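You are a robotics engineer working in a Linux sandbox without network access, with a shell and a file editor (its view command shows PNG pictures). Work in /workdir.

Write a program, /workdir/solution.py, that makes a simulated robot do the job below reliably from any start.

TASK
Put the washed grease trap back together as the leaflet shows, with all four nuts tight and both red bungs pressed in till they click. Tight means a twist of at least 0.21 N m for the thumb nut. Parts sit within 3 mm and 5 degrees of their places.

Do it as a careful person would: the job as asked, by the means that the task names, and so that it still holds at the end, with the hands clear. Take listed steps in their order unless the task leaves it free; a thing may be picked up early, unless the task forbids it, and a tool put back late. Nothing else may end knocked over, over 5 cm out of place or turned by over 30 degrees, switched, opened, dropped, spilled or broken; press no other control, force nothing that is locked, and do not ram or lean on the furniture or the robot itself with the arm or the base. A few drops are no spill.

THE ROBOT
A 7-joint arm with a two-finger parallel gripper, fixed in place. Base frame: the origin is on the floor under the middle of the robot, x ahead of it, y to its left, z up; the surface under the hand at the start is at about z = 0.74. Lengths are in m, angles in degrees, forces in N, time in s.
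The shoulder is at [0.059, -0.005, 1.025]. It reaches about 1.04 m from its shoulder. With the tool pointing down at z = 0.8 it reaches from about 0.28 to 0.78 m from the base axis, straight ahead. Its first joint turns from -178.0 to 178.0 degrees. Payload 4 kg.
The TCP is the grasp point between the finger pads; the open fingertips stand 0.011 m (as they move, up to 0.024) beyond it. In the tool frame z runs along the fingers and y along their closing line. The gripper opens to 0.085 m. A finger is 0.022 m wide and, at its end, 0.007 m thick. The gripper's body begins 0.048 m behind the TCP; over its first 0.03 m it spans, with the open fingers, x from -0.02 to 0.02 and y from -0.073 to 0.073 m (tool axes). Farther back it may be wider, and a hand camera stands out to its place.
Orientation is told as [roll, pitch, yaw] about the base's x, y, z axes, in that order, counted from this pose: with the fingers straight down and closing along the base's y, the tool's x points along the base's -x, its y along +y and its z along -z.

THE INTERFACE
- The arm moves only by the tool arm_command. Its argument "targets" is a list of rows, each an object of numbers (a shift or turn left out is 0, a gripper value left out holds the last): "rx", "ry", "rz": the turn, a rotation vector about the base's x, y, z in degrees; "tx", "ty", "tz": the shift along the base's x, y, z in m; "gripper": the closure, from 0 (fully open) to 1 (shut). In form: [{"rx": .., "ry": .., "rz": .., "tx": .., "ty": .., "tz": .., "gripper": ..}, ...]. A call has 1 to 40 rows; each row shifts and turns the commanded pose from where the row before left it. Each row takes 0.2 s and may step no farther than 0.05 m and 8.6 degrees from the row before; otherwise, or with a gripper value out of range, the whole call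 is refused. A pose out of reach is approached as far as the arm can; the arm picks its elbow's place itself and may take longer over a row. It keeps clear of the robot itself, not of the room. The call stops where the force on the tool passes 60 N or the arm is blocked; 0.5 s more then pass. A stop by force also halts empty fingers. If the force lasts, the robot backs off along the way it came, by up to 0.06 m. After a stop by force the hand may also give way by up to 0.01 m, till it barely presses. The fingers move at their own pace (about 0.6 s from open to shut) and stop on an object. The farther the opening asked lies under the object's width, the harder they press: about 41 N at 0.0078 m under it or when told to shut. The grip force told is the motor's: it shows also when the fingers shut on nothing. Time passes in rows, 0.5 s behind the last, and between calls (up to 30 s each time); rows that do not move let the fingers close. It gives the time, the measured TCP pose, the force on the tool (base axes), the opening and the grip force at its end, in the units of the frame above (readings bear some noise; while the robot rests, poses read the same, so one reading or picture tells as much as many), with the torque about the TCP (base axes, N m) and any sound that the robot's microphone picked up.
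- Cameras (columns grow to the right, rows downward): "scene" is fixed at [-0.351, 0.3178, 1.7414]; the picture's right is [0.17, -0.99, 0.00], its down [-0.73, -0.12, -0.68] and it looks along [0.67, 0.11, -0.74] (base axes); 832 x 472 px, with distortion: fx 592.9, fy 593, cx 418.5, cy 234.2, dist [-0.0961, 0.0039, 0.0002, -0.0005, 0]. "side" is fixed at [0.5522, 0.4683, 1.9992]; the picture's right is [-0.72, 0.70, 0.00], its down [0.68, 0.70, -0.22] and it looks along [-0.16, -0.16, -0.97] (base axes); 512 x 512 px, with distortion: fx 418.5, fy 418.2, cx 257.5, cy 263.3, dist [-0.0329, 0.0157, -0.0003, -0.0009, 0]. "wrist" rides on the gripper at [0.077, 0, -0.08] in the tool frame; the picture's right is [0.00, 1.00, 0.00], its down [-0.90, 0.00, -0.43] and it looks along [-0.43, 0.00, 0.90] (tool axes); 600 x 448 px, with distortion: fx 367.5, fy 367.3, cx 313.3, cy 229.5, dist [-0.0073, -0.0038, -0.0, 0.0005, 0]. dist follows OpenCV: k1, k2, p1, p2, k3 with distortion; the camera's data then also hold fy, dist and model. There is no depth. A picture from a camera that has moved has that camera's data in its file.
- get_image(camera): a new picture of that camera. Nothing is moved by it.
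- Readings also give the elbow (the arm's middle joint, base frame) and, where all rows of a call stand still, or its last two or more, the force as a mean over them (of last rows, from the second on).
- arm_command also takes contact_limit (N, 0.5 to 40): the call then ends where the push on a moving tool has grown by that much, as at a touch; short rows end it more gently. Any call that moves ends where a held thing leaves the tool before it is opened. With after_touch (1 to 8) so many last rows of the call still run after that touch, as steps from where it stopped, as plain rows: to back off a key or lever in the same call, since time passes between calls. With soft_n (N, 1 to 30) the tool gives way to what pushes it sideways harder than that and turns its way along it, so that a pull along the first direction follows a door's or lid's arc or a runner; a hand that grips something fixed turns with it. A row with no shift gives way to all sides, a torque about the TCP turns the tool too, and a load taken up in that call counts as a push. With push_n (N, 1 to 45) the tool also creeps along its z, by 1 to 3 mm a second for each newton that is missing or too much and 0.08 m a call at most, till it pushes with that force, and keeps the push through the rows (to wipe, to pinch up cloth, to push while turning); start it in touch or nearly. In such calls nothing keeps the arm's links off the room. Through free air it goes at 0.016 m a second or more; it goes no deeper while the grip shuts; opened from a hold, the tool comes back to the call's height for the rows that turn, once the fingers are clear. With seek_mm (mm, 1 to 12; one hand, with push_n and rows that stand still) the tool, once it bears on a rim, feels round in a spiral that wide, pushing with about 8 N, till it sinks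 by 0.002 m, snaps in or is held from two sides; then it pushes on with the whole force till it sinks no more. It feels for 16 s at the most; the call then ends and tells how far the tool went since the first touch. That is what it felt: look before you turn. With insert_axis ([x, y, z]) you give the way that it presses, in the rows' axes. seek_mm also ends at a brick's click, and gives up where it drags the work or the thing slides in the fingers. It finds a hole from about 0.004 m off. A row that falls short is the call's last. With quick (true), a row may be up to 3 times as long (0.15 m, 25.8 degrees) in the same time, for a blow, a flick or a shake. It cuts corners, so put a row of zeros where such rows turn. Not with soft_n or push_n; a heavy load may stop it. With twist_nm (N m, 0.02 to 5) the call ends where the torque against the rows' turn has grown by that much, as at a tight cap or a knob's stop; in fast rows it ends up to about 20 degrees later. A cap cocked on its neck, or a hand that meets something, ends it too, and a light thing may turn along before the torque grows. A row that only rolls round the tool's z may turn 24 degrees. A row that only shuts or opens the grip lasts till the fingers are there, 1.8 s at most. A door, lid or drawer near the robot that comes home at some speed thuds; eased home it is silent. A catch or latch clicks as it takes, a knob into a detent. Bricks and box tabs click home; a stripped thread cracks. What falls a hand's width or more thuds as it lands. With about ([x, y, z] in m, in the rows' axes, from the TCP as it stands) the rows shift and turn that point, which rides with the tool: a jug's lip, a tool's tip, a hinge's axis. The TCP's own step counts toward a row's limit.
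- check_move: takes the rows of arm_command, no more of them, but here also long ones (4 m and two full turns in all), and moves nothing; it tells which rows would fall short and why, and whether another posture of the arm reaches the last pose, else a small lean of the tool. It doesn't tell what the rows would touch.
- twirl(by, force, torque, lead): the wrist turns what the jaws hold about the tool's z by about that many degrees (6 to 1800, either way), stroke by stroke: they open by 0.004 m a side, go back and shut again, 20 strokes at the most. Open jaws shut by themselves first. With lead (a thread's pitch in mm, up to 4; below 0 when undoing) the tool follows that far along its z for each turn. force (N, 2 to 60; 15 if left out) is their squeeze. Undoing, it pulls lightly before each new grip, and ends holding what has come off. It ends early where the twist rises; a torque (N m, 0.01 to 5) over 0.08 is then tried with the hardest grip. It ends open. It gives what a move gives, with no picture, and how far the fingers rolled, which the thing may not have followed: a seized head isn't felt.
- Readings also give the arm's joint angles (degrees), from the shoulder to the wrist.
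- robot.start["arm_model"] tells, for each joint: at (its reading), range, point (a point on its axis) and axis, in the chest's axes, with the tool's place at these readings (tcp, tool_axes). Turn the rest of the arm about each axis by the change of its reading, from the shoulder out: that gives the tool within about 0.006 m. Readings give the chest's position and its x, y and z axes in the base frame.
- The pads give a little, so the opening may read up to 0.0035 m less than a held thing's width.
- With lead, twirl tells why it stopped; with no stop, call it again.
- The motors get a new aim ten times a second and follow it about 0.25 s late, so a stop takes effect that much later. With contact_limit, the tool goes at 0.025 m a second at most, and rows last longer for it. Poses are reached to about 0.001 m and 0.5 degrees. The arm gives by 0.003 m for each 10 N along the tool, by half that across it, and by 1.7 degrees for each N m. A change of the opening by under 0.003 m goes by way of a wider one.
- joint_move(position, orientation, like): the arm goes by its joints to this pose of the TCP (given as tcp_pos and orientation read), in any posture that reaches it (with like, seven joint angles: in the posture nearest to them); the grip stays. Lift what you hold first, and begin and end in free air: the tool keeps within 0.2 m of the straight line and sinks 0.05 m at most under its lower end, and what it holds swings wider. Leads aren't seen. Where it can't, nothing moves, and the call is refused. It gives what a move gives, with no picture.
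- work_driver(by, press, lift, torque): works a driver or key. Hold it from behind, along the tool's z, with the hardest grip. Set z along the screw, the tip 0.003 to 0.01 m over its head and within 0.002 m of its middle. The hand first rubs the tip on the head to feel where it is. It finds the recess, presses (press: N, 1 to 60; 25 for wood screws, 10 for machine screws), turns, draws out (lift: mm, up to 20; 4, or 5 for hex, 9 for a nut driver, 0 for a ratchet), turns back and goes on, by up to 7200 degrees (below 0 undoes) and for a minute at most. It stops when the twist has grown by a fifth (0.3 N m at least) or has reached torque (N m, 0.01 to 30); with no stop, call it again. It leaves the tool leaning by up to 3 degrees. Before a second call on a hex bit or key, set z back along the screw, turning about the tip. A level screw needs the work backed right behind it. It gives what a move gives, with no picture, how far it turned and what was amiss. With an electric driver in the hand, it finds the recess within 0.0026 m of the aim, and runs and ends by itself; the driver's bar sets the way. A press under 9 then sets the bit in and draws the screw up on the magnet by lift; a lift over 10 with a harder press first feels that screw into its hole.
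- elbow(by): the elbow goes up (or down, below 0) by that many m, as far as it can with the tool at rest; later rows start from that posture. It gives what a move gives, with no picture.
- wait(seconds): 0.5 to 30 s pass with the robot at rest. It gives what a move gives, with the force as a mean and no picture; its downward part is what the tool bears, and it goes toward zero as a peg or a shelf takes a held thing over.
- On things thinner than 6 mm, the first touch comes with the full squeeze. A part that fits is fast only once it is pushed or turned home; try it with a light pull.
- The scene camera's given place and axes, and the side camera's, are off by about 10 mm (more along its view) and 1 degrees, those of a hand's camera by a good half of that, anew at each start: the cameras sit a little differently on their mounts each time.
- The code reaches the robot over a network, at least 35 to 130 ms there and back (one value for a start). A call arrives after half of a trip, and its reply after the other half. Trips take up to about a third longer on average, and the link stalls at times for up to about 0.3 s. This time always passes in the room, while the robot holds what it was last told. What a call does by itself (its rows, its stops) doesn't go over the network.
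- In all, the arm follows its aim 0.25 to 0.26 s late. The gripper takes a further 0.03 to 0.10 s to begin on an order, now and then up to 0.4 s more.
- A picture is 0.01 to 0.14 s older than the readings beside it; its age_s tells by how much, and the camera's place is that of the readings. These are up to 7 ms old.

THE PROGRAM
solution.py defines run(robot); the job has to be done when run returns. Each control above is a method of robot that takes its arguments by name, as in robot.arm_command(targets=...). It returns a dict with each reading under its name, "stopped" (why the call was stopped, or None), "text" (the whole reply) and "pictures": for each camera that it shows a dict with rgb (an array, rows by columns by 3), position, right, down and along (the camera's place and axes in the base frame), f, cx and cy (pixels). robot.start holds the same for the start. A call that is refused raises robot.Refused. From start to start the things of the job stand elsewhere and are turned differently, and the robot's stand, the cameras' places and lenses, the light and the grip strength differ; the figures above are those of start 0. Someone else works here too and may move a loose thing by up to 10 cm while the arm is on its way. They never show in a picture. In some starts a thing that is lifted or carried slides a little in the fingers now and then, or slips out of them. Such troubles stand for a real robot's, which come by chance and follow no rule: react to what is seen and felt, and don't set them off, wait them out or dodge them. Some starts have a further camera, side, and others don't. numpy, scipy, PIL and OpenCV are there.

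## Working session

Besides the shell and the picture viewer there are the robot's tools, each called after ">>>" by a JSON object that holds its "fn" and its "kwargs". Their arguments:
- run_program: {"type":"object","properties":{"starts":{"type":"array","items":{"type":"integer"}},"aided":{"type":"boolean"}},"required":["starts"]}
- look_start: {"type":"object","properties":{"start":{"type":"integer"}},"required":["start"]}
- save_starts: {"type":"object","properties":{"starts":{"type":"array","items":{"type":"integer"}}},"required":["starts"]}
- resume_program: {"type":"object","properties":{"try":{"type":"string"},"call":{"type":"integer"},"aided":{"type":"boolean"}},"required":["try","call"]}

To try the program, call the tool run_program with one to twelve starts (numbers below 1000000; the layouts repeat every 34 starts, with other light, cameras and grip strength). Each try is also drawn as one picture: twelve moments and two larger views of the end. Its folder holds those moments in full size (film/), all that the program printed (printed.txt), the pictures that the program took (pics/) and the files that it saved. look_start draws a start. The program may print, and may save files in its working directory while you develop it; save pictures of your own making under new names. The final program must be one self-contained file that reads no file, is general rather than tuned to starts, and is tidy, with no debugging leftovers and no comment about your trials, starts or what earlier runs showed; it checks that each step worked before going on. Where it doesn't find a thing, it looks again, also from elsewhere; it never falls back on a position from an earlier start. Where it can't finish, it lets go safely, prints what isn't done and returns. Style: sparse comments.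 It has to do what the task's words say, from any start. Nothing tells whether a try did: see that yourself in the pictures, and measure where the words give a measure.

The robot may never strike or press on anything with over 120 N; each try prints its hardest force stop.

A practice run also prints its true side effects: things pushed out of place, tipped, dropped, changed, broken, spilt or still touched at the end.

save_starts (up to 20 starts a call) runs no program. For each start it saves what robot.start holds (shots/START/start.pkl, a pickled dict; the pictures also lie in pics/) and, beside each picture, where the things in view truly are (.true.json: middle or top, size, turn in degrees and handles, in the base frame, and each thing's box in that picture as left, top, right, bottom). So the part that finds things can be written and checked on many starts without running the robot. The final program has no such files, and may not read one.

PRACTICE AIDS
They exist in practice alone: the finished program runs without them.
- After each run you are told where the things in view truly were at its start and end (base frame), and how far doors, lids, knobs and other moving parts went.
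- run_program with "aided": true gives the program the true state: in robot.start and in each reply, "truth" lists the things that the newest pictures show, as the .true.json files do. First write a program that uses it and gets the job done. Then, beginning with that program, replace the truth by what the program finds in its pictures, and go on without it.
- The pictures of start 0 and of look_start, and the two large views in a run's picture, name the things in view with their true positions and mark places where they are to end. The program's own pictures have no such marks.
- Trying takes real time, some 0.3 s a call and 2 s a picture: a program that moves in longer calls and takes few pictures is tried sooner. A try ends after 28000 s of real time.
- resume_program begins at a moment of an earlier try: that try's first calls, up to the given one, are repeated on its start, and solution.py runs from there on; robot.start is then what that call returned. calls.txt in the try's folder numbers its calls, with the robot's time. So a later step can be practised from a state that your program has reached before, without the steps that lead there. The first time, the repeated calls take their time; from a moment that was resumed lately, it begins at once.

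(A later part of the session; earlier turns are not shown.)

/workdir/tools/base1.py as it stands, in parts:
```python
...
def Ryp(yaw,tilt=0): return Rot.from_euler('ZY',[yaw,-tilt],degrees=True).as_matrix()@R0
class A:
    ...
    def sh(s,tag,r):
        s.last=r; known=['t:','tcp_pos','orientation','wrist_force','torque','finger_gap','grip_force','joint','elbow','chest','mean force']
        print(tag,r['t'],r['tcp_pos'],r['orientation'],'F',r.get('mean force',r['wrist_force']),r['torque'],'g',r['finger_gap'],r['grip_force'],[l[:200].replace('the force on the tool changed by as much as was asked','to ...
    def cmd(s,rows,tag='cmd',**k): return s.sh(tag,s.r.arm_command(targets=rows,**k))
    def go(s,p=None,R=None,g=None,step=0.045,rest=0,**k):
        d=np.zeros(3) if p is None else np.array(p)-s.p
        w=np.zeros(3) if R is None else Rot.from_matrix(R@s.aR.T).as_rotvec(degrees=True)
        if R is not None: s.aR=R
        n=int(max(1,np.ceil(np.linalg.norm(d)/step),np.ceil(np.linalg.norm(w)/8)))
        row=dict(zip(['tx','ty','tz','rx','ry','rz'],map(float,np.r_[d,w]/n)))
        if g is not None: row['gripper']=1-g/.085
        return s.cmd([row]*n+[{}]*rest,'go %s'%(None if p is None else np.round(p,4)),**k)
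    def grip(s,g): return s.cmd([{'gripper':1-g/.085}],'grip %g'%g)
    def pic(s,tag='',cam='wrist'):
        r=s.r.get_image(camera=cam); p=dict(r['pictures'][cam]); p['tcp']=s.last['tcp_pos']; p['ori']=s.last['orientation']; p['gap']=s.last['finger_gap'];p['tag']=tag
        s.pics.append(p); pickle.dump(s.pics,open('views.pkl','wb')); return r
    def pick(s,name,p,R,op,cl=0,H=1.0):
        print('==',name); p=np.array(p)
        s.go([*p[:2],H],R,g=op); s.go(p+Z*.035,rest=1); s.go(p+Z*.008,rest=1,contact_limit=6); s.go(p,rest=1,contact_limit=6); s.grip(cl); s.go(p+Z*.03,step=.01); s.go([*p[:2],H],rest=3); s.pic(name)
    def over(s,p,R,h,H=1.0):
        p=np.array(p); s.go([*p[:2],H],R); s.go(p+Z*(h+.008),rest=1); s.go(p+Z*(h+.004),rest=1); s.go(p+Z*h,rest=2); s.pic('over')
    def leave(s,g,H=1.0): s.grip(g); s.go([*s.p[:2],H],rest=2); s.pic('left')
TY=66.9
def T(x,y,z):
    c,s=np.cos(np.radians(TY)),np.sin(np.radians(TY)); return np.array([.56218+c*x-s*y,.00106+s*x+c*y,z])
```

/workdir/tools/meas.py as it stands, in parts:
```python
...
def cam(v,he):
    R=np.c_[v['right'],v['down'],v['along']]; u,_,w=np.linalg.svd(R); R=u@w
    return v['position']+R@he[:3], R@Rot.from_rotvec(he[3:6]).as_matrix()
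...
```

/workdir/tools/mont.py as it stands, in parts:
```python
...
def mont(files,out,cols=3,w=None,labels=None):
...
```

View /workdir/v/a.png

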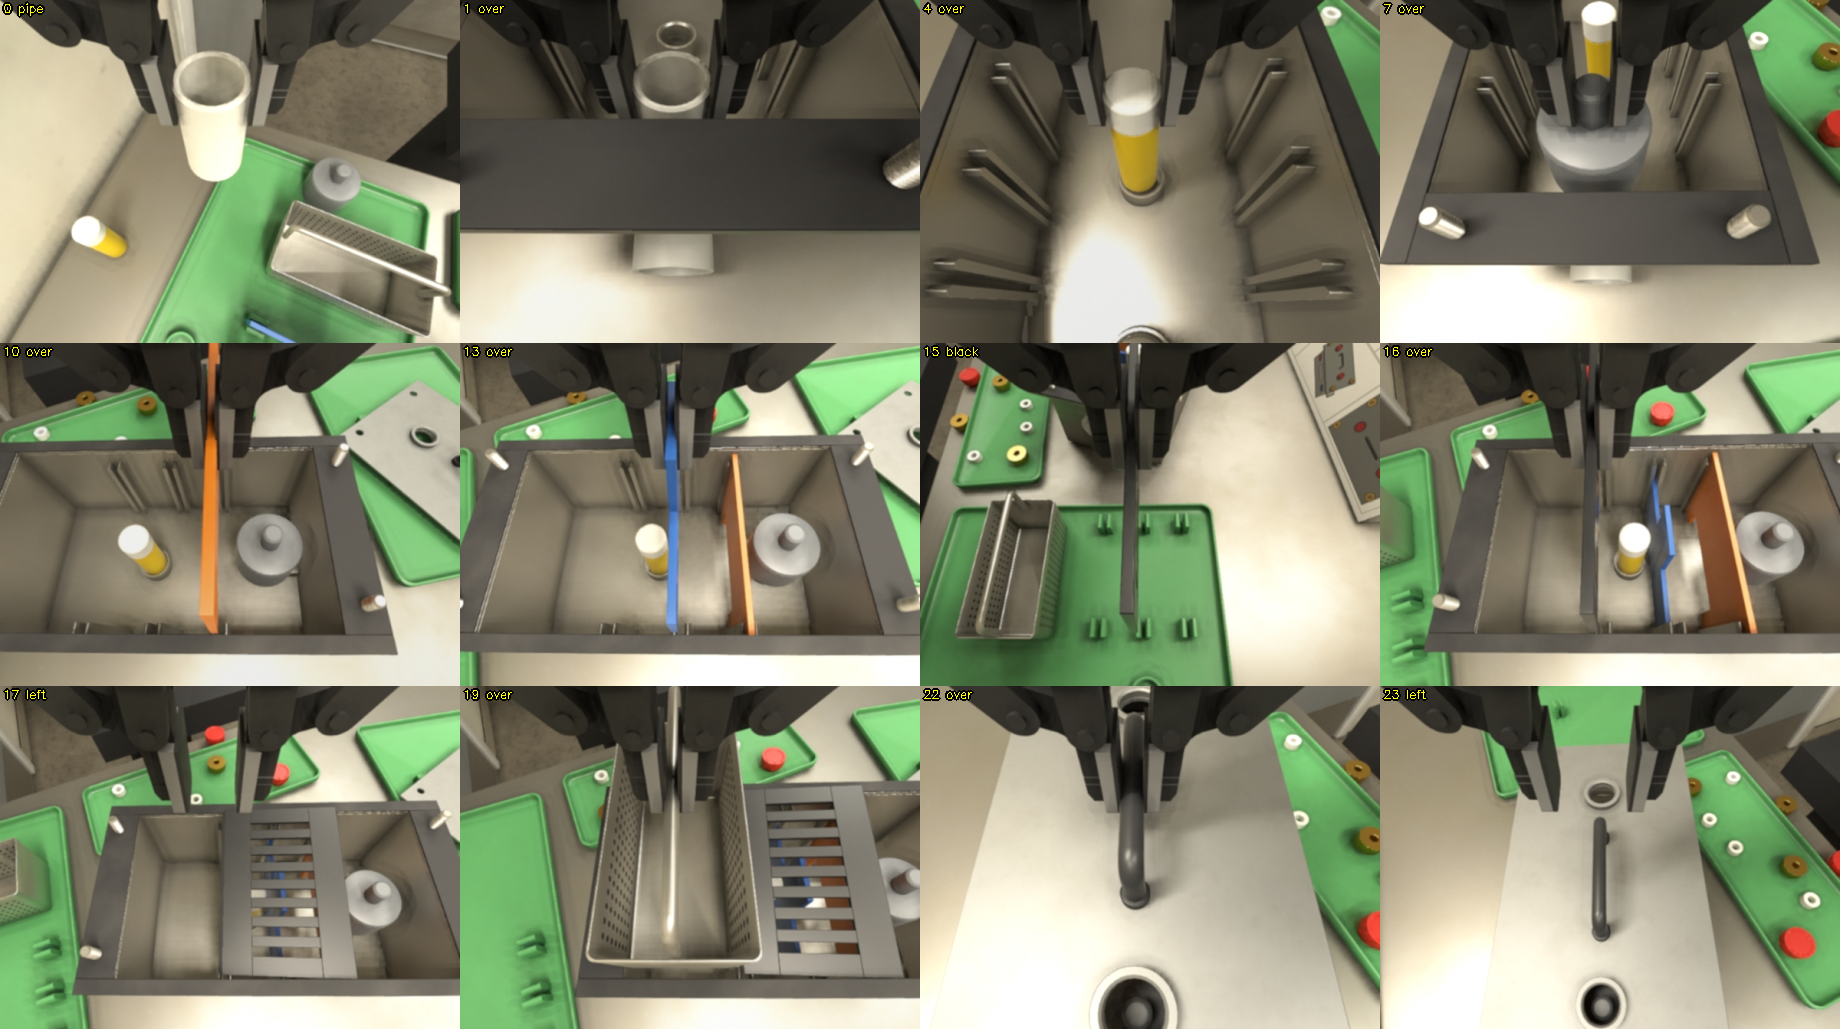

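```bash
cd /workdir
sed -i "s/'chest','mean force'\]/'chest','mean force','stops so far']/" tools/base1.py; sed -n 26,27p runs/007_start1/printed.txt; sed -n 28,36p runs/007_start1/calls.txt; ls runs/007_start1/film; python3 - <<'E'
import sys;sys.path.insert(0,'tools')
from meas import *
U=pickle.load(open('runs/005_start1/views.pkl','rb'));he=np.load('v/he1.npy')
def hit(v,x,y,z):
    c,R=cam(v,he);r=R@np.array([(599-x/1.1-313.3)/367.5,(447-y/1.1-229.5)/367.5,1]);return c+r*(z-c[2])/r[2]
print(hit(U[20],325,56,.74),hit(U[20],625,490,.74))
print(hit(U[22],232,10,.74),hit(U[22],230,480,.74), hit(U[27],300,131,.74))
E
```

```text
go [ 0.4733 -0.5352  1.    ] 44.8 [0.4759, -0.5333, 1.0006] [0.6, 0.0, 179.3] F [-18.2, 32.6, -6.7] [-2.21, -1.32, -0.84] g 0.0492 0.0 []
go [ 0.4733 -0.5352  0.869 ] 46.3 [0.4734, -0.5351, 0.914] [2.2, -0.1, 179.9] F [-0.1, -0.3, -1.4] [-0.02, -0.05, 0.02] g 0.0504 0.0 ['stops so far: 1, the hardest at 60 N', 'stopped in row 4: the force on the tool passed its limit at 60 N (the readings are from after the stop); the commanded pose is now the measured one']
28 44.8 s arm_command
29 46.3 s arm_command
30 50.0 s arm_command
31 51.3 s arm_command
32 52.5 s arm_command
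33 53.8 s arm_command
34 55.8 s arm_command
35 55.9 s get_image
36 59.1 s arm_command
00_0s.png
01_19s.png
02_32s.png
03_50s.png
04_67s.png
05_84s.png
06_97s.png
07_118s.png
08_140s.png
09_167s.png
10_187s.png
11_214s.png
[ 1.02957794 -0.59544922  0.74      ] [ 0.30227466 -0.5974957   0.74      ]
[0.24340976 0.21395888 0.74      ] [ 0.24658491 -0.21798221  0.74      ] [0.60211859 0.60506382 0.74      ]
```

View /workdir/runs/007_start1/film.png

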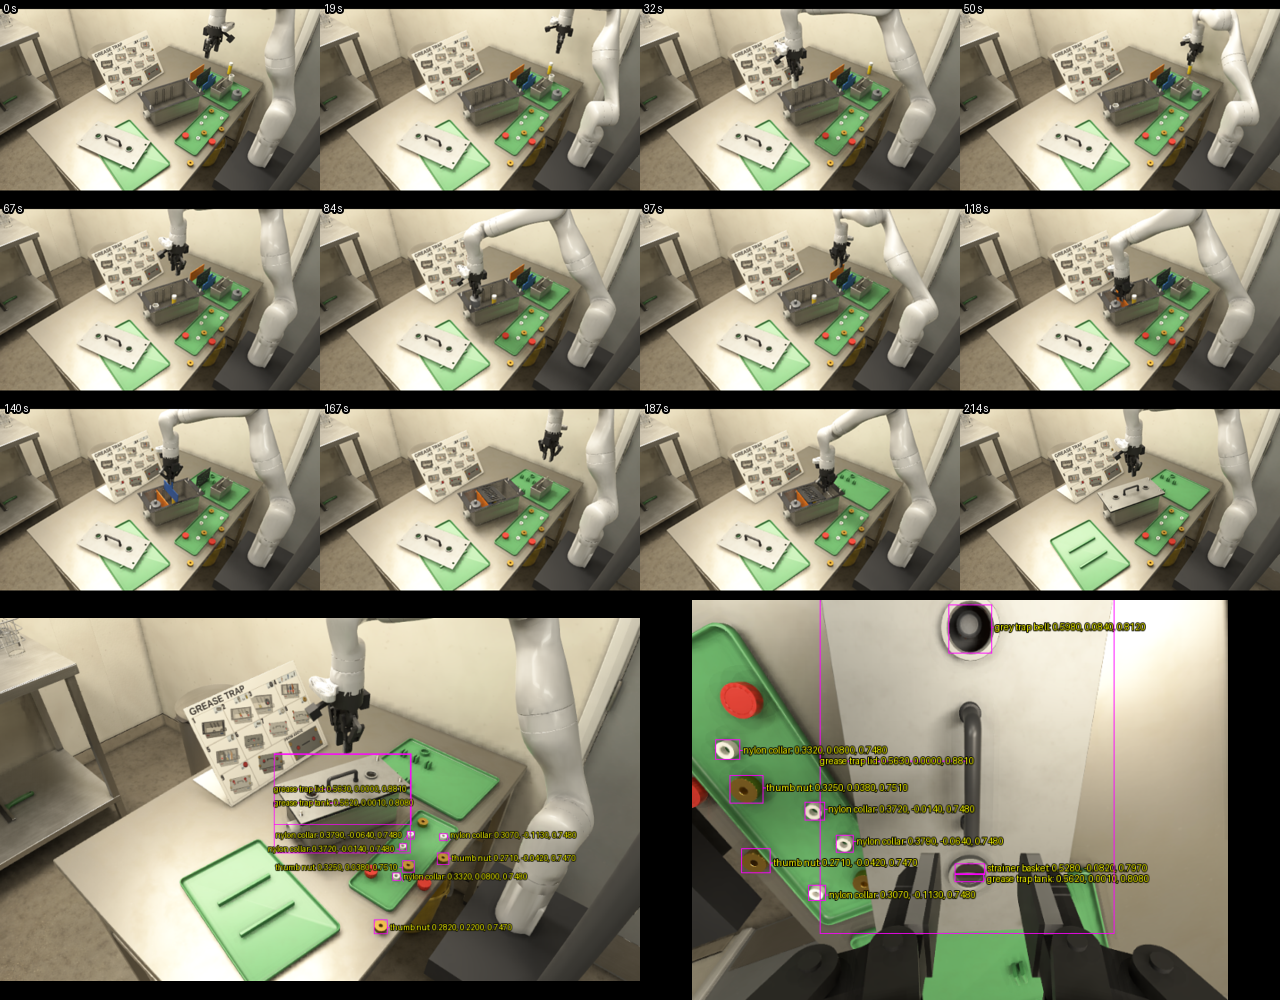

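```bash
cd /workdir
cat tools/base1.py > solution.py; cat >> solution.py <<'E'
def run(robot):
    a=A(robot)
    a.go([.5,0,1.0],Ryp(100));a.go([.5,.2,1.0],Ryp(194))
    a.pick('lid',[.6193,.3633,.7593+.0355+.012],Ryp(194.2),.035)
    a.over(T(0,0,.857+.003+.0475),Ryp(TY+180),.022); a.go(T(0,0,.90),contact_limit=8); a.leave(.03)
    for p,s,off in [((.3323,.0803),(1,1),0),((.372,-.014),(-1,1),0.0),((.379,-.064),(1,-1),0.0015)]:
        a.pick('collar',[*p,.769],Ryp(270),.032,H=.93)
        a.over(T(s[0]*.1435+off,s[1]*.0552,.8763+.025),Ryp(180),.002,H=.93); a.go(a.p-Z*.022,contact_limit=5)
        if a.p[2]>.89: a.cmd([{}]*3,'seek',push_n=8,seek_mm=3)
        a.leave(.028,H=.93)
    a.pick('nut',[.3252,.038,.744+.0265],Ryp(270),.042,H=.93)
    a.over(T(.1435,.0552,.8763+.0265),Ryp(180),.002,H=.93); a.go(a.p-Z*.012,contact_limit=5); a.pic('on')
    a.cmd([{}]*3,'push',push_n=4)
    for i in range(2): a.cmd([{'rz':-20}]*4,'turn',push_n=4)
    a.aR=a.R; a.go(R=Ryp(a.last['orientation'][2]))
    for i in range(3):
        r=a.sh('twirl',robot.twirl(by=720,force=15,torque=.33,lead=1.25)); a.pic('tw')
        print(r['text'].split('\n')[-3:])
        if 'twist' in r['text'] and 'no ' not in r['text']: break
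    a.aR=a.R; a.leave(.04,H=.93)
    a.go(R=Ryp(180))
    a.pick('bung',[.3849,.1128,.744+.033],Ryp(225),.046,H=.95)
    a.over(T(.0881,0,.865+.033),Ryp(TY+180),.003,H=.95); a.go(a.p-Z*.02,contact_limit=5); a.pic('on')
    for i in range(8):
        r=a.cmd([{'tz':-.002},{},{}],'press')
        if r['mean force'][2]>35: break
    a.leave(.045,H=.95)
    print('.'*2600)
E
```

```text
(no output)
```

>>> {"fn": "run_program", "kwargs": {"starts": [1], "aided": true}}

```text
start 1: the program ran to its end; ended at 343 s after 128 calls; force stops 0; side effects: none; picture: runs/008_start1/film.png
truly, at the start (base frame, m): grease trap tank middle [0.562, 0.001, 0.808], turned 67.0 degrees; strainer basket middle [0.415, -0.298, 0.794], turned -4.0 degrees; slotted black baffle middle [0.545, -0.303, 0.795], turned -4.0 degrees; blue weir baffle middle [0.498, -0.3, 0.795], turned -4.0 degrees; orange outlet baffle middle [0.593, -0.306, 0.795], turned -4.0 degrees; enzyme cartridge middle [0.473, -0.535, 0.784], turned 94.0 degrees; white standpipe middle [0.415, -0.43, 0.777], turned 71.0 degrees; grey trap bell middle [0.322, -0.321, 0.777], turned -60.0 degrees; grease trap lid middle [0.619, 0.363, 0.777], turned -166.0 degrees; nylon collar middle [0.379, -0.064, 0.748], turned -38.0 degrees; nylon collar middle [0.307, -0.113, 0.748], turned 52.0 degrees; nylon collar middle [0.332, 0.08, 0.748], turned 165.0 degrees; nylon collar middle [0.372, -0.014, 0.748], turned -127.0 degrees; thumb nut middle [0.271, -0.042, 0.747], turned 150.0 degrees; thumb nut middle [0.325, 0.038, 0.751], turned 13.0 degrees; thumb nut middle [0.282, 0.22, 0.747], turned -47.0 degrees
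truly, at the end (base frame, m): grease trap tank middle [0.562, 0.001, 0.808], turned 67.0 degrees; strainer basket middle [0.415, -0.298, 0.794], turned -4.0 degrees; slotted black baffle middle [0.545, -0.303, 0.795], turned -4.0 degrees; blue weir baffle middle [0.498, -0.3, 0.795], turned -4.0 degrees; orange outlet baffle middle [0.593, -0.306, 0.795], turned -4.0 degrees; enzyme cartridge middle [0.473, -0.535, 0.784], turned 94.0 degrees; white standpipe middle [0.415, -0.43, 0.777], turned 71.0 degrees; grey trap bell middle [0.322, -0.321, 0.777], turned -60.0 degrees; grease trap lid middle [0.563, 0.002, 0.878], turned -113.0 degrees; nylon collar middle [0.379, -0.064, 0.748], turned -38.0 degrees; nylon collar middle [0.307, -0.113, 0.748], turned 52.0 degrees; nylon collar middle [0.568, 0.155, 0.864], turned 75.0 degrees; nylon collar middle [0.455, -0.109, 0.865], turned 140.0 degrees; thumb nut middle [0.271, -0.042, 0.747], turned 150.0 degrees; thumb nut middle [0.568, 0.154, 0.876], turned 109.0 degrees; thumb nut middle [0.282, 0.22, 0.747], turned -47.0 degrees
.................................................................................................................................................................................................................................................................................................................................................................................................................................................................................................................................................................................................................................................................................................................................................................................................................................................................................................................................................................................................................................................................................................................................................................................................................................................................................................................................................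..................................................................................................................................................................................................................................................................................................................................................................................................................................................................................................................................................................................................................................................................................................................................................................................................................................................................................................................................................................................................................................................................................................................................................................................................................................................
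```

```bash
cd /workdir; grep -v "^go.*\[\]$\|^\.\.\.\|^\[" runs/008_start1/printed.txt | cut -c1-330; python3 - <<'E'
import pickle,cv2,sys
sys.path.insert(0,'tools');from mont import mont
V=pickle.load(open('runs/008_start1/views.pkl','rb'))
print([(i,v['tag']) for i,v in enumerate(V)])
n=len(V);I=[3,4,5,11,12,13,14,15,n-5,n-4,n-3,n-1]
mont([V[i]['rgb'][::-1,::-1,::-1][20:260,140:440].copy() for i in I],'v/a.png',6,300,[f"{i} {V[i]['tag']}" for i in I])
E
```

```text
== lid
grip 0 14.9 [0.6192, 0.3634, 0.8068] [0.1, 0.1, -165.9] F [-0.33, 0.2, 0.42] [-0.07, 0.14, 0.01] g 0.0102 26.4 []
go [0.5622 0.0011 0.9   ] 26.6 [0.563, 0.0014, 0.9085] [0.0, 0.0, -113.2] F [-0.1, -0.1, -3.4] [0.03, 0.02, -0.01] g 0.0096 26.5 ['stopped in row 1: touch']
grip 0.03 27.6 [0.5631, 0.0014, 0.9088] [0.0, 0.0, -113.2] F [-0.05, 0.04, -0.48] [0.0, -0.04, 0.02] g 0.0303 0.2 []
== collar
grip 0 36.8 [0.3321, 0.0807, 0.7685] [-0.1, -0.2, -89.9] F [-0.08, -0.23, 0.01] [0.02, 0.03, -0.01] g 0.0171 26.8 []
go [0.5672 0.1546 0.8813] 48.4 [0.5679, 0.1548, 0.8844] [0.1, 0.2, 179.8] F [0.1, 0.3, 0.0] [0.04, -0.01, 0.02] g 0.0171 26.3 ['stopped in row 1: touch']
grip 0.028 49.4 [0.5672, 0.1556, 0.8845] [0.1, 0.2, 179.9] F [0.14, -0.02, 0.16] [-0.01, 0.03, -0.01] g 0.0275 0.0 []
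== collar
grip 0 59.5 [0.373, -0.0146, 0.7691] [-0.1, 0.1, -90.2] F [0.1, 0.0, 0.09] [0.0, 0.01, 0.02] g 0.0178 26.7 []
go [ 0.4554 -0.1092  0.8814] 70.2 [0.4558, -0.1094, 0.8999] [0.0, 0.1, 180.0] F [-0.8, -0.1, 0.0] [0.0, 0.01, -0.01] g 0.0178 26.8 ['stopped in row 1: touch']
seek 73.6 [0.4542, -0.1091, 0.8849] [0.0, 0.1, 180.0] F [-0.13, 0.55, 4.3] [0.01, -0.05, 0.02] g 0.0178 26.8 ['the tool went since the first touch: [-0.0018, 0.0001, -0.0148]', 'stopped in row 3: it sank and bears again, or is held from two sides; the commanded pose is now the measured one']
grip 0.028 74.6 [0.4541, -0.1091, 0.8848] [0.0, 0.1, 180.0] F [0.28, 0.34, 0.18] [0.04, -0.01, 0.0] g 0.0278 0.1 []
== collar
go [ 0.379 -0.064  0.777] 81.9 [0.3784, -0.0627, 0.7974] [0.5, 0.1, -89.9] F [-0.2, 0.3, -0.1] [-0.05, -0.08, 0.02] g 0.0316 0.1 ['stopped in row 1: touch']
go [ 0.379 -0.064  0.769] 82.9 [0.3785, -0.0626, 0.7978] [0.3, 0.5, -89.8] F [-0.5, 0.7, 1.5] [-0.02, -0.07, 0.02] g 0.0316 0.1 ['stopped in row 1: touch']
grip 0 84.0 [0.379, -0.0638, 0.798] [0.3, 0.5, -89.8] F [-0.17, 0.45, 0.26] [0.01, -0.04, 0.03] g 0.0 21.8 []
go [0.6698 0.1127 0.881 ] 94.4 [0.6697, 0.1124, 0.9004] [0.2, 0.5, -179.9] F [-0.9, 0.0, 1.1] [0.01, 0.03, 0.02] g 0.0 21.8 ['stopped in row 1: touch']
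seek 111.6 [0.6699, 0.1124, 0.9004] [0.0, 0.9, -179.9] F [-1.21, 1.26, 7.97] [0.0, 0.05, 0.01] g 0.0 21.5 ['the tool went since the first touch: [0.0001, -0.0001, 0.0]']
grip 0.028 113.2 [0.6698, 0.1123, 0.9003] [-0.1, 0.8, -179.9] F [0.12, -0.08, 0.14] [0.0, 0.01, -0.05] g 0.028 0.1 []
== nut
grip 0 123.6 [0.3251, 0.0373, 0.7704] [0.0, 0.4, -90.0] F [0.04, -0.27, 0.06] [-0.02, -0.01, 0.01] g 0.0273 26.9 []
go [0.5683 0.1544 0.8925] 134.5 [0.5681, 0.1541, 0.9019] [-0.1, 0.4, 179.9] F [-0.4, 0.4, -0.6] [0.02, -0.06, -0.01] g 0.0273 27.2 ['stopped in row 1: touch']
push 135.8 [0.5681, 0.1541, 0.9019] [-0.1, 0.4, 179.9] F [-1.12, -0.5, 2.83] [0.04, -0.02, -0.01] g 0.0273 26.7 []
turn 138.6 [0.568, 0.1539, 0.9016] [-0.1, 0.2, 100.1] F [-1.2, -0.8, 3.8] [-0.03, 0.02, 0.04] g 0.0273 25.9 []
turn 141.3 [0.5677, 0.1543, 0.9014] [0.0, 0.4, 20.2] F [-1.2, 0.1, 4.0] [-0.03, 0.04, 0.04] g 0.0273 26.4 []
twirl 199.1 [0.5687, 0.1547, 0.8994] [0.0, 0.0, 19.4] F [-0.13, -0.33, 0.17] [-0.04, -0.01, 0.01] g 0.0414 0.0 ['fingers rolled: 720.0', 'strokes: 5']
twirl 256.4 [0.5678, 0.1545, 0.8979] [-0.6, 0.0, 19.3] F [-0.2, 0.2, -0.06] [0.02, 0.01, 0.01] g 0.0414 0.1 ['fingers rolled: 720.0', 'strokes: 5']
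twirl 303.6 [0.5678, 0.1543, 0.8966] [-0.1, 0.7, 59.4] F [-0.07, 0.15, 0.11] [-0.03, -0.04, 0.0] g 0.0414 0.1 ['fingers rolled: 342.0', 'strokes: 5', 'stopped: the twist at the wrist rose to the torque asked for']
grip 0.04 305.1 [0.5678, 0.1542, 0.8966] [-0.1, 0.7, 59.4] F [0.18, -0.04, -0.16] [-0.02, -0.02, 0.01] g 0.0395 0.1 []
== bung
grip 0 318.3 [0.3841, 0.1128, 0.7773] [0.0, -0.1, -135.2] F [0.0, -0.01, 0.06] [0.0, -0.01, 0.01] g 0.0312 26.9 []
go [0.5976 0.0813 0.8817] 329.6 [0.5979, 0.0822, 0.8958] [0.0, 0.2, -113.2] F [1.9, 1.3, -1.3] [0.02, -0.07, -0.03] g 0.0312 26.9 ['stopped in row 1: touch']
press 331.0 [0.5979, 0.0822, 0.8958] [0.0, 0.2, -113.2] F [2.1, 1.37, 1.79] [0.06, -0.06, 0.05] g 0.0312 26.8 []
press 332.2 [0.5979, 0.0821, 0.8957] [0.1, 0.3, -113.2] F [1.57, 1.23, 5.02] [0.08, -0.02, -0.01] g 0.0312 26.6 []
press 333.4 [0.5978, 0.0822, 0.8956] [0.1, 0.3, -113.2] F [0.36, 1.29, 7.7] [0.05, -0.03, -0.01] g 0.0312 27.1 []
press 334.7 [0.5979, 0.0821, 0.8951] [0.2, 0.3, -113.2] F [-0.42, 0.93, 10.07] [0.03, -0.01, 0.0] g 0.0312 27.0 []
press 335.9 [0.5979, 0.0821, 0.8946] [0.2, 0.3, -113.2] F [-0.72, 0.98, 12.08] [0.03, 0.03, 0.0] g 0.0312 26.5 []
press 337.1 [0.5978, 0.0821, 0.8919] [0.3, 0.4, -113.2] F [0.2, 1.44, 10.52] [0.06, 0.02, 0.01] g 0.0312 26.7 ['heard: snap']
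press 338.4 [0.5978, 0.0822, 0.8914] [0.3, 0.3, -113.2] F [0.0, 1.73, 13.02] [0.01, 0.04, 0.0] g 0.0312 27.7 []
press 339.6 [0.5978, 0.0823, 0.8914] [0.3, 0.3, -113.1] F [-0.65, 1.57, 14.79] [-0.02, 0.04, 0.05] g 0.0312 26.8 []
grip 0.045 341.0 [0.5977, 0.0822, 0.8913] [0.3, 0.3, -113.1] F [0.08, 0.4, -0.2] [0.01, -0.02, 0.0] g 0.0452 0.1 []
[(0, 'lid'), (1, 'over'), (2, 'left'), (3, 'collar'), (4, 'over'), (5, 'left'), (6, 'collar'), (7, 'over'), (8, 'left'), (9, 'collar'), (10, 'over'), (11, 'left'), (12, 'nut'), (13, 'over'), (14, 'on'), (15, 'tw'), (16, 'tw'), (17, 'tw'), (18, 'left'), (19, 'bung'), (20, 'over'), (21, 'on'), (22, 'left')]
```

View /workdir/v/a.png

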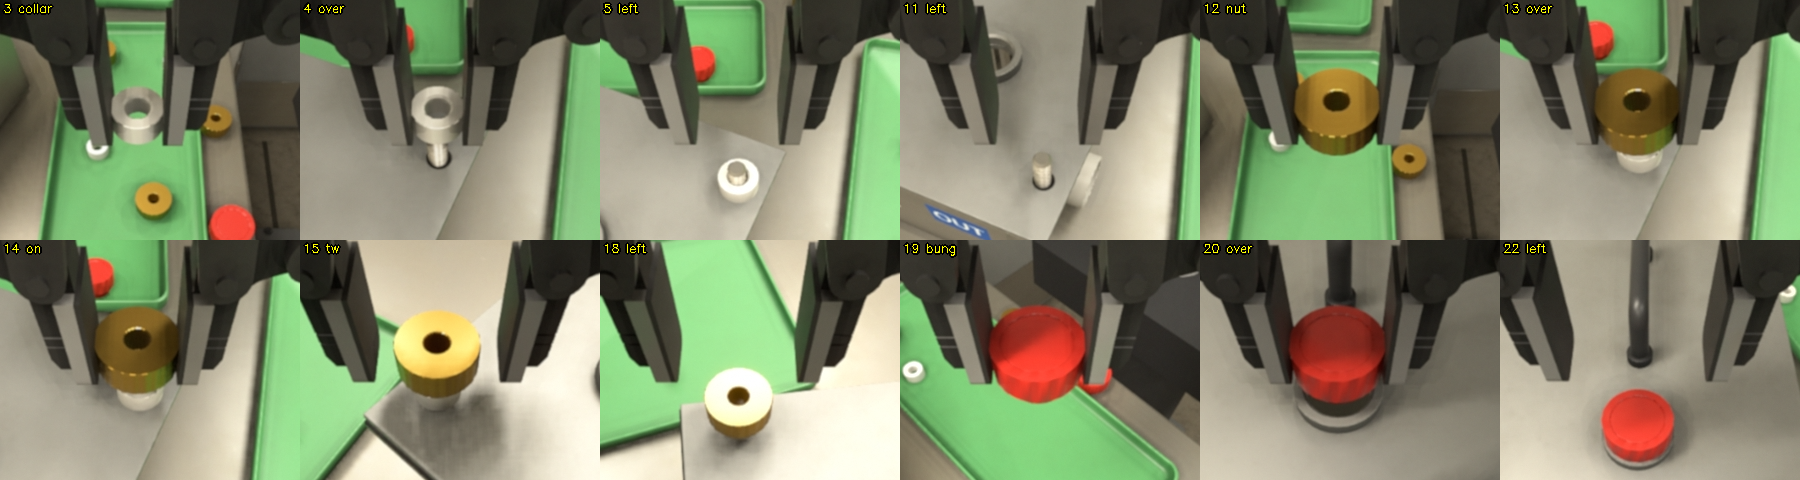

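```bash
cd /workdir
grep -n twirl runs/008_start1/calls.txt; cat tools/base1.py > solution.py; cat >> solution.py <<'E'
def run(robot):
    a=A(robot)
    c=np.array([.5680,.1545,.880])
    def pose(yaw,t):
        R=Ryp(yaw,t); return c-R[:,2]*.016,R
    a.go(a.p+Z*.03,g=.04); p,R=pose(130,0); a.go(p+Z*.03,R); p,R=pose(245,-35); a.go(p+Z*.03,R); a.go(p+Z*.005);a.go(p,rest=1)
    def turn(deg,n,tag,**k): return a.cmd([{'rz':deg/n}]*n,tag,about=list(map(float,a.R[:,2]*.016)),**k)
    for i in range(8):
        a.grip(.0245); 
        r=turn(-100,12,'stroke',twist_nm=.12)
        if i==0: a.pic('t')
        if r['stopped']: break
        a.grip(.038); turn(100,12,'back'); a.go(p,rest=0)
    a.grip(.038);a.aR=a.R;p,R=pose(a.last['orientation'][2],-35);a.go(p,R);turn((245-a.last['orientation'][2]+180)%360-180,12,'back')
    a.grip(0)
    for i in range(22):
        r=turn(-4,1,'fine')
        if 'heard' in r: break
    a.pic('t');a.aR=a.R;a.leave(.04,H=.96)
    a.go(T(0,.115,.96),Ryp(TY+90),g=0);a.go(T(0,.115,.872));a.go(T(0,.08,.872),contact_limit=3)
    for i in range(8):
        a.cmd([dict(zip(['tx','ty'],(T(0,-.001,0)-T(0,0,0))[:2].tolist())),{},{}],'shove')
    a.go(T(0,.115,.872));a.go(T(0,.115,.96))
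    print('.'*2600)
E
```

```text
93:93 199.1 s twirl
95:95 256.4 s twirl
97:97 303.6 s twirl
```

>>> {"fn": "resume_program", "kwargs": {"try": "008_start1", "call": 95, "aided": true}}

```text
start 1: the program ran to its end; ended at 385 s after 87 calls; force stops 0; side effects: none; picture: runs/009_start1/film.png
truly, at the start (base frame, m): grease trap tank middle [0.562, 0.001, 0.808], turned 67.0 degrees; strainer basket middle [0.415, -0.298, 0.794], turned -4.0 degrees; slotted black baffle middle [0.545, -0.303, 0.795], turned -4.0 degrees; blue weir baffle middle [0.498, -0.3, 0.795], turned -4.0 degrees; orange outlet baffle middle [0.593, -0.306, 0.795], turned -4.0 degrees; enzyme cartridge middle [0.473, -0.535, 0.784], turned 94.0 degrees; white standpipe middle [0.415, -0.43, 0.777], turned 71.0 degrees; grey trap bell middle [0.322, -0.321, 0.777], turned -60.0 degrees; grease trap lid middle [0.619, 0.363, 0.777], turned -166.0 degrees; nylon collar middle [0.379, -0.064, 0.748], turned -38.0 degrees; nylon collar middle [0.307, -0.113, 0.748], turned 52.0 degrees; nylon collar middle [0.332, 0.08, 0.748], turned 165.0 degrees; nylon collar middle [0.372, -0.014, 0.748], turned -127.0 degrees; thumb nut middle [0.271, -0.042, 0.747], turned 150.0 degrees; thumb nut middle [0.325, 0.038, 0.751], turned 13.0 degrees; thumb nut middle [0.282, 0.22, 0.747], turned -47.0 degrees
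truly, at the end (base frame, m): grease trap tank middle [0.561, 0.001, 0.808], turned 67.0 degrees; strainer basket middle [0.415, -0.298, 0.794], turned -4.0 degrees; slotted black baffle middle [0.545, -0.303, 0.795], turned -4.0 degrees; blue weir baffle middle [0.498, -0.3, 0.795], turned -4.0 degrees; orange outlet baffle middle [0.593, -0.306, 0.795], turned -4.0 degrees; enzyme cartridge middle [0.473, -0.535, 0.784], turned 94.0 degrees; white standpipe middle [0.415, -0.43, 0.777], turned 71.0 degrees; grey trap bell middle [0.322, -0.321, 0.777], turned -60.0 degrees; grease trap lid middle [0.563, 0.002, 0.878], turned -113.0 degrees; nylon collar middle [0.379, -0.064, 0.748], turned -38.0 degrees; nylon collar middle [0.307, -0.113, 0.748], turned 52.0 degrees; nylon collar middle [0.566, 0.155, 0.864], turned 75.0 degrees; nylon collar middle [0.455, -0.109, 0.865], turned 140.0 degrees; thumb nut middle [0.271, -0.042, 0.747], turned 150.0 degrees; thumb nut middle [0.566, 0.154, 0.876], turned 107.0 degrees; thumb nut middle [0.282, 0.22, 0.747], turned -47.0 degrees
.................................................................................................................................................................................................................................................................................................................................................................................................................................................................................................................................................................................................................................................................................................................................................................................................................................................................................................................................................................................................................................................................................................................................................................................................................................................................................................................................................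..................................................................................................................................................................................................................................................................................................................................................................................................................................................................................................................................................................................................................................................................................................................................................................................................................................................................................................................................................................................................................................................................................................................................................................................................................................................
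```

```bash
cd /workdir; ls runs; grep -v "^go.*\[\]$\|^\.\.\.\|^\[" runs/009*/printed.txt | cut -c1-260
```

```text
003_start6
004_start1
005_start1
006_start1
007_start1
008_start1
009_start1
grip 0.0245 268.9 [0.5637, 0.1452, 0.8927] [0.3, 35.0, -114.8] F [-0.66, 0.6, -0.23] [0.01, 0.01, -0.02] g 0.0279 10.5 []
stroke 272.3 [0.5587, 0.1598, 0.8926] [0.2, 34.6, 145.3] F [-2.7, 1.2, 0.6] [0.02, 0.12, -0.05] g 0.0279 10.2 []
grip 0.038 273.5 [0.5599, 0.1588, 0.8936] [0.1, 35.1, 145.2] F [-0.5, 0.14, -0.87] [0.01, 0.03, -0.03] g 0.0388 0.0 []
back 276.9 [0.5642, 0.1442, 0.8937] [0.1, 35.1, -114.8] F [0.1, 0.3, 0.9] [-0.03, 0.01, -0.01] g 0.0388 0.0 []
grip 0.0245 278.8 [0.5638, 0.1476, 0.8927] [-0.1, 35.1, -115.0] F [-1.16, 1.17, 0.01] [0.01, 0.03, 0.0] g 0.0275 7.7 []
stroke 282.2 [0.5591, 0.1597, 0.8935] [0.0, 34.9, 144.8] F [-2.4, -3.2, -0.4] [-0.01, 0.09, -0.05] g 0.0272 6.9 []
grip 0.038 283.2 [0.5607, 0.1604, 0.8925] [0.0, 35.0, 144.8] F [-0.73, -1.16, -0.55] [0.02, 0.0, 0.02] g 0.0376 0.1 []
back 287.4 [0.5641, 0.1473, 0.8916] [0.3, 35.2, -114.9] F [-0.4, 0.6, -0.4] [0.01, 0.01, -0.01] g 0.0376 0.0 []
grip 0.0245 289.4 [0.5634, 0.1468, 0.8931] [0.2, 35.2, -114.9] F [-1.45, 0.48, 0.15] [0.01, 0.0, -0.01] g 0.0274 9.5 []
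stroke 292.7 [0.5587, 0.1599, 0.894] [0.2, 34.8, 144.8] F [-2.3, -2.0, -0.6] [-0.03, 0.13, -0.04] g 0.0272 8.8 []
grip 0.038 294.5 [0.5611, 0.1593, 0.8937] [0.1, 35.0, 145.0] F [-0.42, -0.28, -0.26] [-0.01, -0.03, 0.0] g 0.0377 0.1 []
back 297.9 [0.564, 0.1454, 0.8938] [0.6, 35.1, -114.7] F [0.2, -0.3, 0.1] [0.01, 0.02, -0.01] g 0.0377 0.1 []
grip 0.0245 299.8 [0.5632, 0.1471, 0.8931] [0.3, 35.1, -114.9] F [-1.5, 0.45, 0.69] [-0.02, -0.04, -0.02] g 0.0275 10.5 []
stroke 303.1 [0.5597, 0.1592, 0.8942] [0.0, 35.0, 144.6] F [-1.9, -2.0, 0.4] [-0.03, 0.09, -0.01] g 0.0275 10.3 []
grip 0.038 304.1 [0.5609, 0.1602, 0.893] [0.0, 35.1, 145.1] F [-0.59, -0.73, -0.13] [0.01, 0.0, -0.01] g 0.0378 0.1 []
back 307.5 [0.564, 0.1456, 0.8941] [0.4, 35.1, -114.8] F [0.4, -0.5, 0.1] [0.01, 0.0, -0.01] g 0.0378 0.1 []
grip 0.0245 309.4 [0.5635, 0.1476, 0.8916] [0.1, 35.1, -115.0] F [-1.63, 0.2, 0.66] [0.0, 0.0, 0.03] g 0.0281 8.0 []
stroke 312.7 [0.5602, 0.159, 0.8938] [0.0, 35.4, 144.6] F [-1.9, -3.3, -1.0] [-0.13, 0.1, -0.06] g 0.0274 8.7 []
grip 0.038 314.2 [0.5603, 0.1592, 0.8942] [-0.3, 35.5, 144.3] F [-0.38, -0.37, -0.86] [-0.01, 0.0, 0.01] g 0.0381 0.1 []
back 317.5 [0.5647, 0.1464, 0.8924] [0.6, 35.0, -114.8] F [-0.5, 0.0, -0.3] [0.0, 0.02, 0.0] g 0.0381 0.0 []
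grip 0.0245 319.4 [0.5631, 0.1469, 0.8925] [0.3, 34.9, -115.0] F [-1.46, -0.21, 0.0] [0.01, 0.0, -0.02] g 0.028 8.7 []
stroke 322.8 [0.5595, 0.1595, 0.8949] [-0.4, 35.1, 144.5] F [-3.6, -4.1, 0.8] [-0.05, 0.07, -0.05] g 0.0273 8.8 []
grip 0.038 324.3 [0.5596, 0.1597, 0.8954] [-0.6, 35.3, 144.2] F [0.2, -0.83, -1.28] [0.03, -0.02, 0.01] g 0.0384 0.1 []
back 327.6 [0.5639, 0.1473, 0.8938] [0.6, 35.0, -114.9] F [0.1, -0.3, 0.5] [0.02, -0.02, -0.01] g 0.0384 0.1 []
grip 0.0245 329.5 [0.5627, 0.1461, 0.8921] [-0.2, 35.0, -115.1] F [-1.9, 0.36, 1.05] [-0.01, 0.02, 0.14] g 0.0283 10.6 []
stroke 332.8 [0.5606, 0.1586, 0.8933] [0.1, 35.1, 145.0] F [-1.3, -1.1, 0.7] [-0.1, 0.05, 0.04] g 0.0278 9.8 []
grip 0.038 333.8 [0.5605, 0.1586, 0.8924] [0.1, 35.1, 144.9] F [-0.61, -0.25, 0.34] [0.0, 0.01, -0.01] g 0.0384 0.1 []
back 337.2 [0.5642, 0.1454, 0.8923] [0.4, 35.1, -114.7] F [-0.3, -0.1, 0.1] [-0.02, 0.01, -0.01] g 0.0384 0.1 []
grip 0.0245 339.0 [0.5628, 0.1465, 0.8928] [0.0, 35.0, -114.9] F [-1.7, 0.43, 0.18] [-0.02, 0.03, 0.06] g 0.0284 10.5 []
stroke 339.9 [0.5632, 0.1473, 0.8927] [-0.3, 35.2, -115.9] F [-0.7, 0.7, 0.2] [0.08, 0.08, 0.03] g 0.0284 11.0 ['stopped in row 2: the torque grew by the amount asked; the commanded pose is now the measured one']
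grip 0.038 340.9 [0.5623, 0.1465, 0.8924] [-0.2, 35.2, -115.9] F [0.27, 0.6, -0.01] [0.0, 0.02, 0.02] g 0.0387 0.0 []
back 344.8 [0.5645, 0.1465, 0.8928] [0.3, 35.0, -115.5] F [0.2, 1.1, 0.2] [-0.02, -0.01, 0.01] g 0.0387 0.1 []
grip 0 346.0 [0.5628, 0.1472, 0.8931] [-0.1, 34.6, -115.1] F [-2.47, 0.28, 0.82] [-0.01, 0.05, 0.07] g 0.028 27.0 []
fine 346.9 [0.5623, 0.1474, 0.893] [-0.2, 34.9, -118.9] F [-3.5, 0.4, 0.9] [-0.01, 0.01, 0.24] g 0.028 26.1 []
fine 347.7 [0.5624, 0.1485, 0.8929] [0.1, 34.9, -123.0] F [-3.4, 1.9, 1.3] [0.0, -0.04, 0.18] g 0.028 27.0 []
fine 348.5 [0.5623, 0.1493, 0.8927] [-0.1, 35.0, -127.2] F [-2.1, 3.0, 0.2] [0.01, -0.04, 0.08] g 0.0275 26.6 []
fine 349.3 [0.5624, 0.1499, 0.8929] [0.1, 34.8, -131.3] F [-0.2, 4.4, 0.2] [0.04, -0.03, 0.06] g 0.0275 26.8 []
fine 350.1 [0.5617, 0.1495, 0.8926] [0.1, 35.0, -135.1] F [-1.4, 3.1, 0.8] [0.0, -0.02, 0.07] g 0.0276 27.6 []
fine 351.0 [0.5606, 0.1495, 0.8925] [0.0, 34.9, -139.1] F [-3.0, 1.8, -0.7] [0.04, -0.02, 0.2] g 0.0266 27.0 []
fine 351.8 [0.5602, 0.1499, 0.8924] [0.0, 34.9, -142.9] F [-2.1, 2.9, 0.5] [-0.08, 0.01, 0.26] g 0.0266 26.7 []
fine 352.6 [0.5601, 0.1503, 0.8924] [-0.1, 34.8, -146.6] F [-1.9, 2.8, -0.4] [0.11, 0.03, 0.29] g 0.0271 26.7 []
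fine 353.4 [0.5602, 0.1512, 0.8925] [-0.3, 34.7, -151.1] F [-2.4, 2.7, 0.3] [0.09, 0.05, 0.32] g 0.0271 26.8 []
fine 354.3 [0.5602, 0.1518, 0.8925] [0.2, 34.9, -155.0] F [-0.4, 3.4, 0.4] [0.01, 0.02, 0.29] g 0.0277 26.7 []
fine 355.1 [0.5596, 0.1519, 0.8924] [0.2, 34.9, -159.1] F [0.3, 3.8, 0.4] [-0.03, 0.03, 0.21] g 0.0281 27.2 []
fine 356.1 [0.5596, 0.1527, 0.8926] [0.2, 34.8, -163.0] F [-1.2, 1.5, -0.2] [-0.14, 0.03, 0.08] g 0.0281 26.9 []
fine 357.6 [0.5601, 0.153, 0.8929] [0.2, 34.7, -167.3] F [2.4, 2.5, -2.8] [-0.1, -0.05, -0.06] g 0.0275 26.3 []
fine 358.5 [0.5598, 0.1533, 0.893] [0.2, 34.8, -171.1] F [3.0, 1.7, -0.1] [-0.05, -0.01, -0.01] g 0.0275 26.6 []
fine 359.3 [0.5591, 0.1539, 0.8928] [0.4, 34.7, -174.9] F [1.5, 1.3, 0.3] [-0.14, -0.04, 0.05] g 0.0273 26.6 []
fine 360.1 [0.5591, 0.1544, 0.8929] [0.1, 34.7, -179.0] F [-0.5, -0.1, -0.1] [-0.02, 0.0, 0.27] g 0.0273 27.0 []
fine 360.9 [0.5591, 0.1548, 0.8932] [0.0, 34.6, 177.1] F [-1.1, -0.7, -0.4] [0.08, 0.08, 0.22] g 0.0275 26.6 []
fine 361.8 [0.559, 0.1553, 0.8934] [0.0, 34.5, 173.3] F [-0.6, -0.9, -1.7] [0.08, 0.1, 0.14] g 0.0275 26.8 []
fine 362.6 [0.5594, 0.1562, 0.8935] [0.3, 34.8, 168.8] F [0.9, -2.1, 0.6] [0.06, 0.05, 0.12] g 0.0282 26.4 []
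fine 363.4 [0.5598, 0.1565, 0.8935] [0.3, 34.9, 165.0] F [1.9, -1.8, -0.5] [-0.05, -0.01, 0.17] g 0.0282 27.4 []
fine 364.2 [0.5593, 0.1571, 0.8937] [0.3, 34.8, 160.9] F [0.0, -1.6, 0.6] [-0.06, 0.05, 0.08] g 0.0276 26.4 []
fine 365.1 [0.5593, 0.1577, 0.894] [0.4, 34.8, 157.1] F [0.3, -2.3, -0.4] [0.05, -0.02, -0.05] g 0.0276 26.7 []
grip 0.04 367.0 [0.5593, 0.1577, 0.8936] [0.4, 34.8, 157.0] F [0.05, -0.23, -0.55] [0.02, 0.01, -0.01] g 0.0403 0.1 []
go [0.4886 0.0324 0.872 ] 373.0 [0.4752, 0.0385, 0.8718] [0.0, 0.0, 156.7] F [-1.2, 0.4, 0.7] [0.0, 0.01, 0.04] g 0.0 18.4 ['stopped in row 1: touch']
shove 374.2 [0.4752, 0.0384, 0.8718] [0.0, -0.1, 156.8] F [-1.45, 1.65, -0.03] [0.07, 0.02, 0.04] g 0.0 18.5 []
shove 375.4 [0.4752, 0.0384, 0.8718] [0.0, -0.3, 156.7] F [-4.27, 1.56, 1.15] [0.0, 0.04, 0.01] g 0.0 16.8 []
shove 376.7 [0.4753, 0.0384, 0.8718] [0.0, -0.3, 156.7] F [-4.2, 1.76, 1.3] [0.06, 0.02, -0.02] g 0.0 17.0 []
shove 377.9 [0.4753, 0.0384, 0.8719] [0.0, -0.5, 156.7] F [-6.11, 1.92, 1.9] [0.05, 0.05, -0.02] g 0.0 17.3 []
shove 379.1 [0.4753, 0.0384, 0.8719] [0.0, -0.6, 156.8] F [-7.13, 2.92, 2.01] [0.02, 0.1, -0.01] g 0.0 17.0 []
shove 380.3 [0.4754, 0.0384, 0.8719] [0.0, -0.7, 156.8] F [-9.99, 3.04, 3.21] [0.05, 0.13, 0.0] g 0.0 16.9 []
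shove 381.6 [0.4754, 0.0384, 0.8719] [0.0, -0.8, 156.8] F [-11.18, 4.26, 3.76] [0.06, 0.16, 0.0] g 0.0 17.1 []
shove 382.8 [0.4755, 0.0383, 0.872] [0.0, -1.0, 156.8] F [-13.93, 4.24, 4.09] [0.04, 0.17, 0.01] g 0.0 17.2 []
```

```bash
cd /workdir; cat tools/base1.py > solution.py; cat >> solution.py <<'E'
def run(robot):
    a=A(robot)
    c=np.array([.5680,.1545,.880])
    def ny(r): return [(t['yaw'],t['foot_top_z'][0]) for t in r['truth'] if t['name']=='thumb nut' and t['centre'][2]>.8]
    def pose(yaw,t):
        R=Ryp(yaw,t); return c-R[:,2]*.016,R
    def turn(deg,n,tag,**k):
        a.last=r=robot.arm_command(targets=[{'rz':deg/n}]*n,about=list(map(float,a.R[:,2]*.016)),**k)
        q=[r['torque'][2]]+[robot.wait(seconds=.5)['torque'][2] for i in range(2)]
        print(tag,r['orientation'][2],'T %.2f'%np.mean(q),q,r['finger_gap'],ny(r),r.get('heard',''),(r['stopped'] or '')[:40]); return r
    a.go(a.p+Z*.03,g=.04); p,R=pose(150,0); a.go(p+Z*.03,R); p,R=pose(280,0); a.go(p+Z*.03,R);p,R=pose(350,0); a.go(p+Z*.03,R); a.go(p+Z*.005);a.go(p,rest=1);a.pic()
    a.grip(.0245)
    for i in range(3): turn(-90,11,'run')
    a.grip(.038);turn(270,33,'back');a.grip(.0245)
    for i in range(8): turn(-10,2,'light')
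    a.pic();a.grip(0)
    for i in range(24): turn(-2,1,'fine')
    a.grip(.038);a.pic();turn(1,1,'open');a.grip(0)
    for i in range(10): turn(2,1,'undo')
    print('.'*2600)
E
```

```text
(no output)
```

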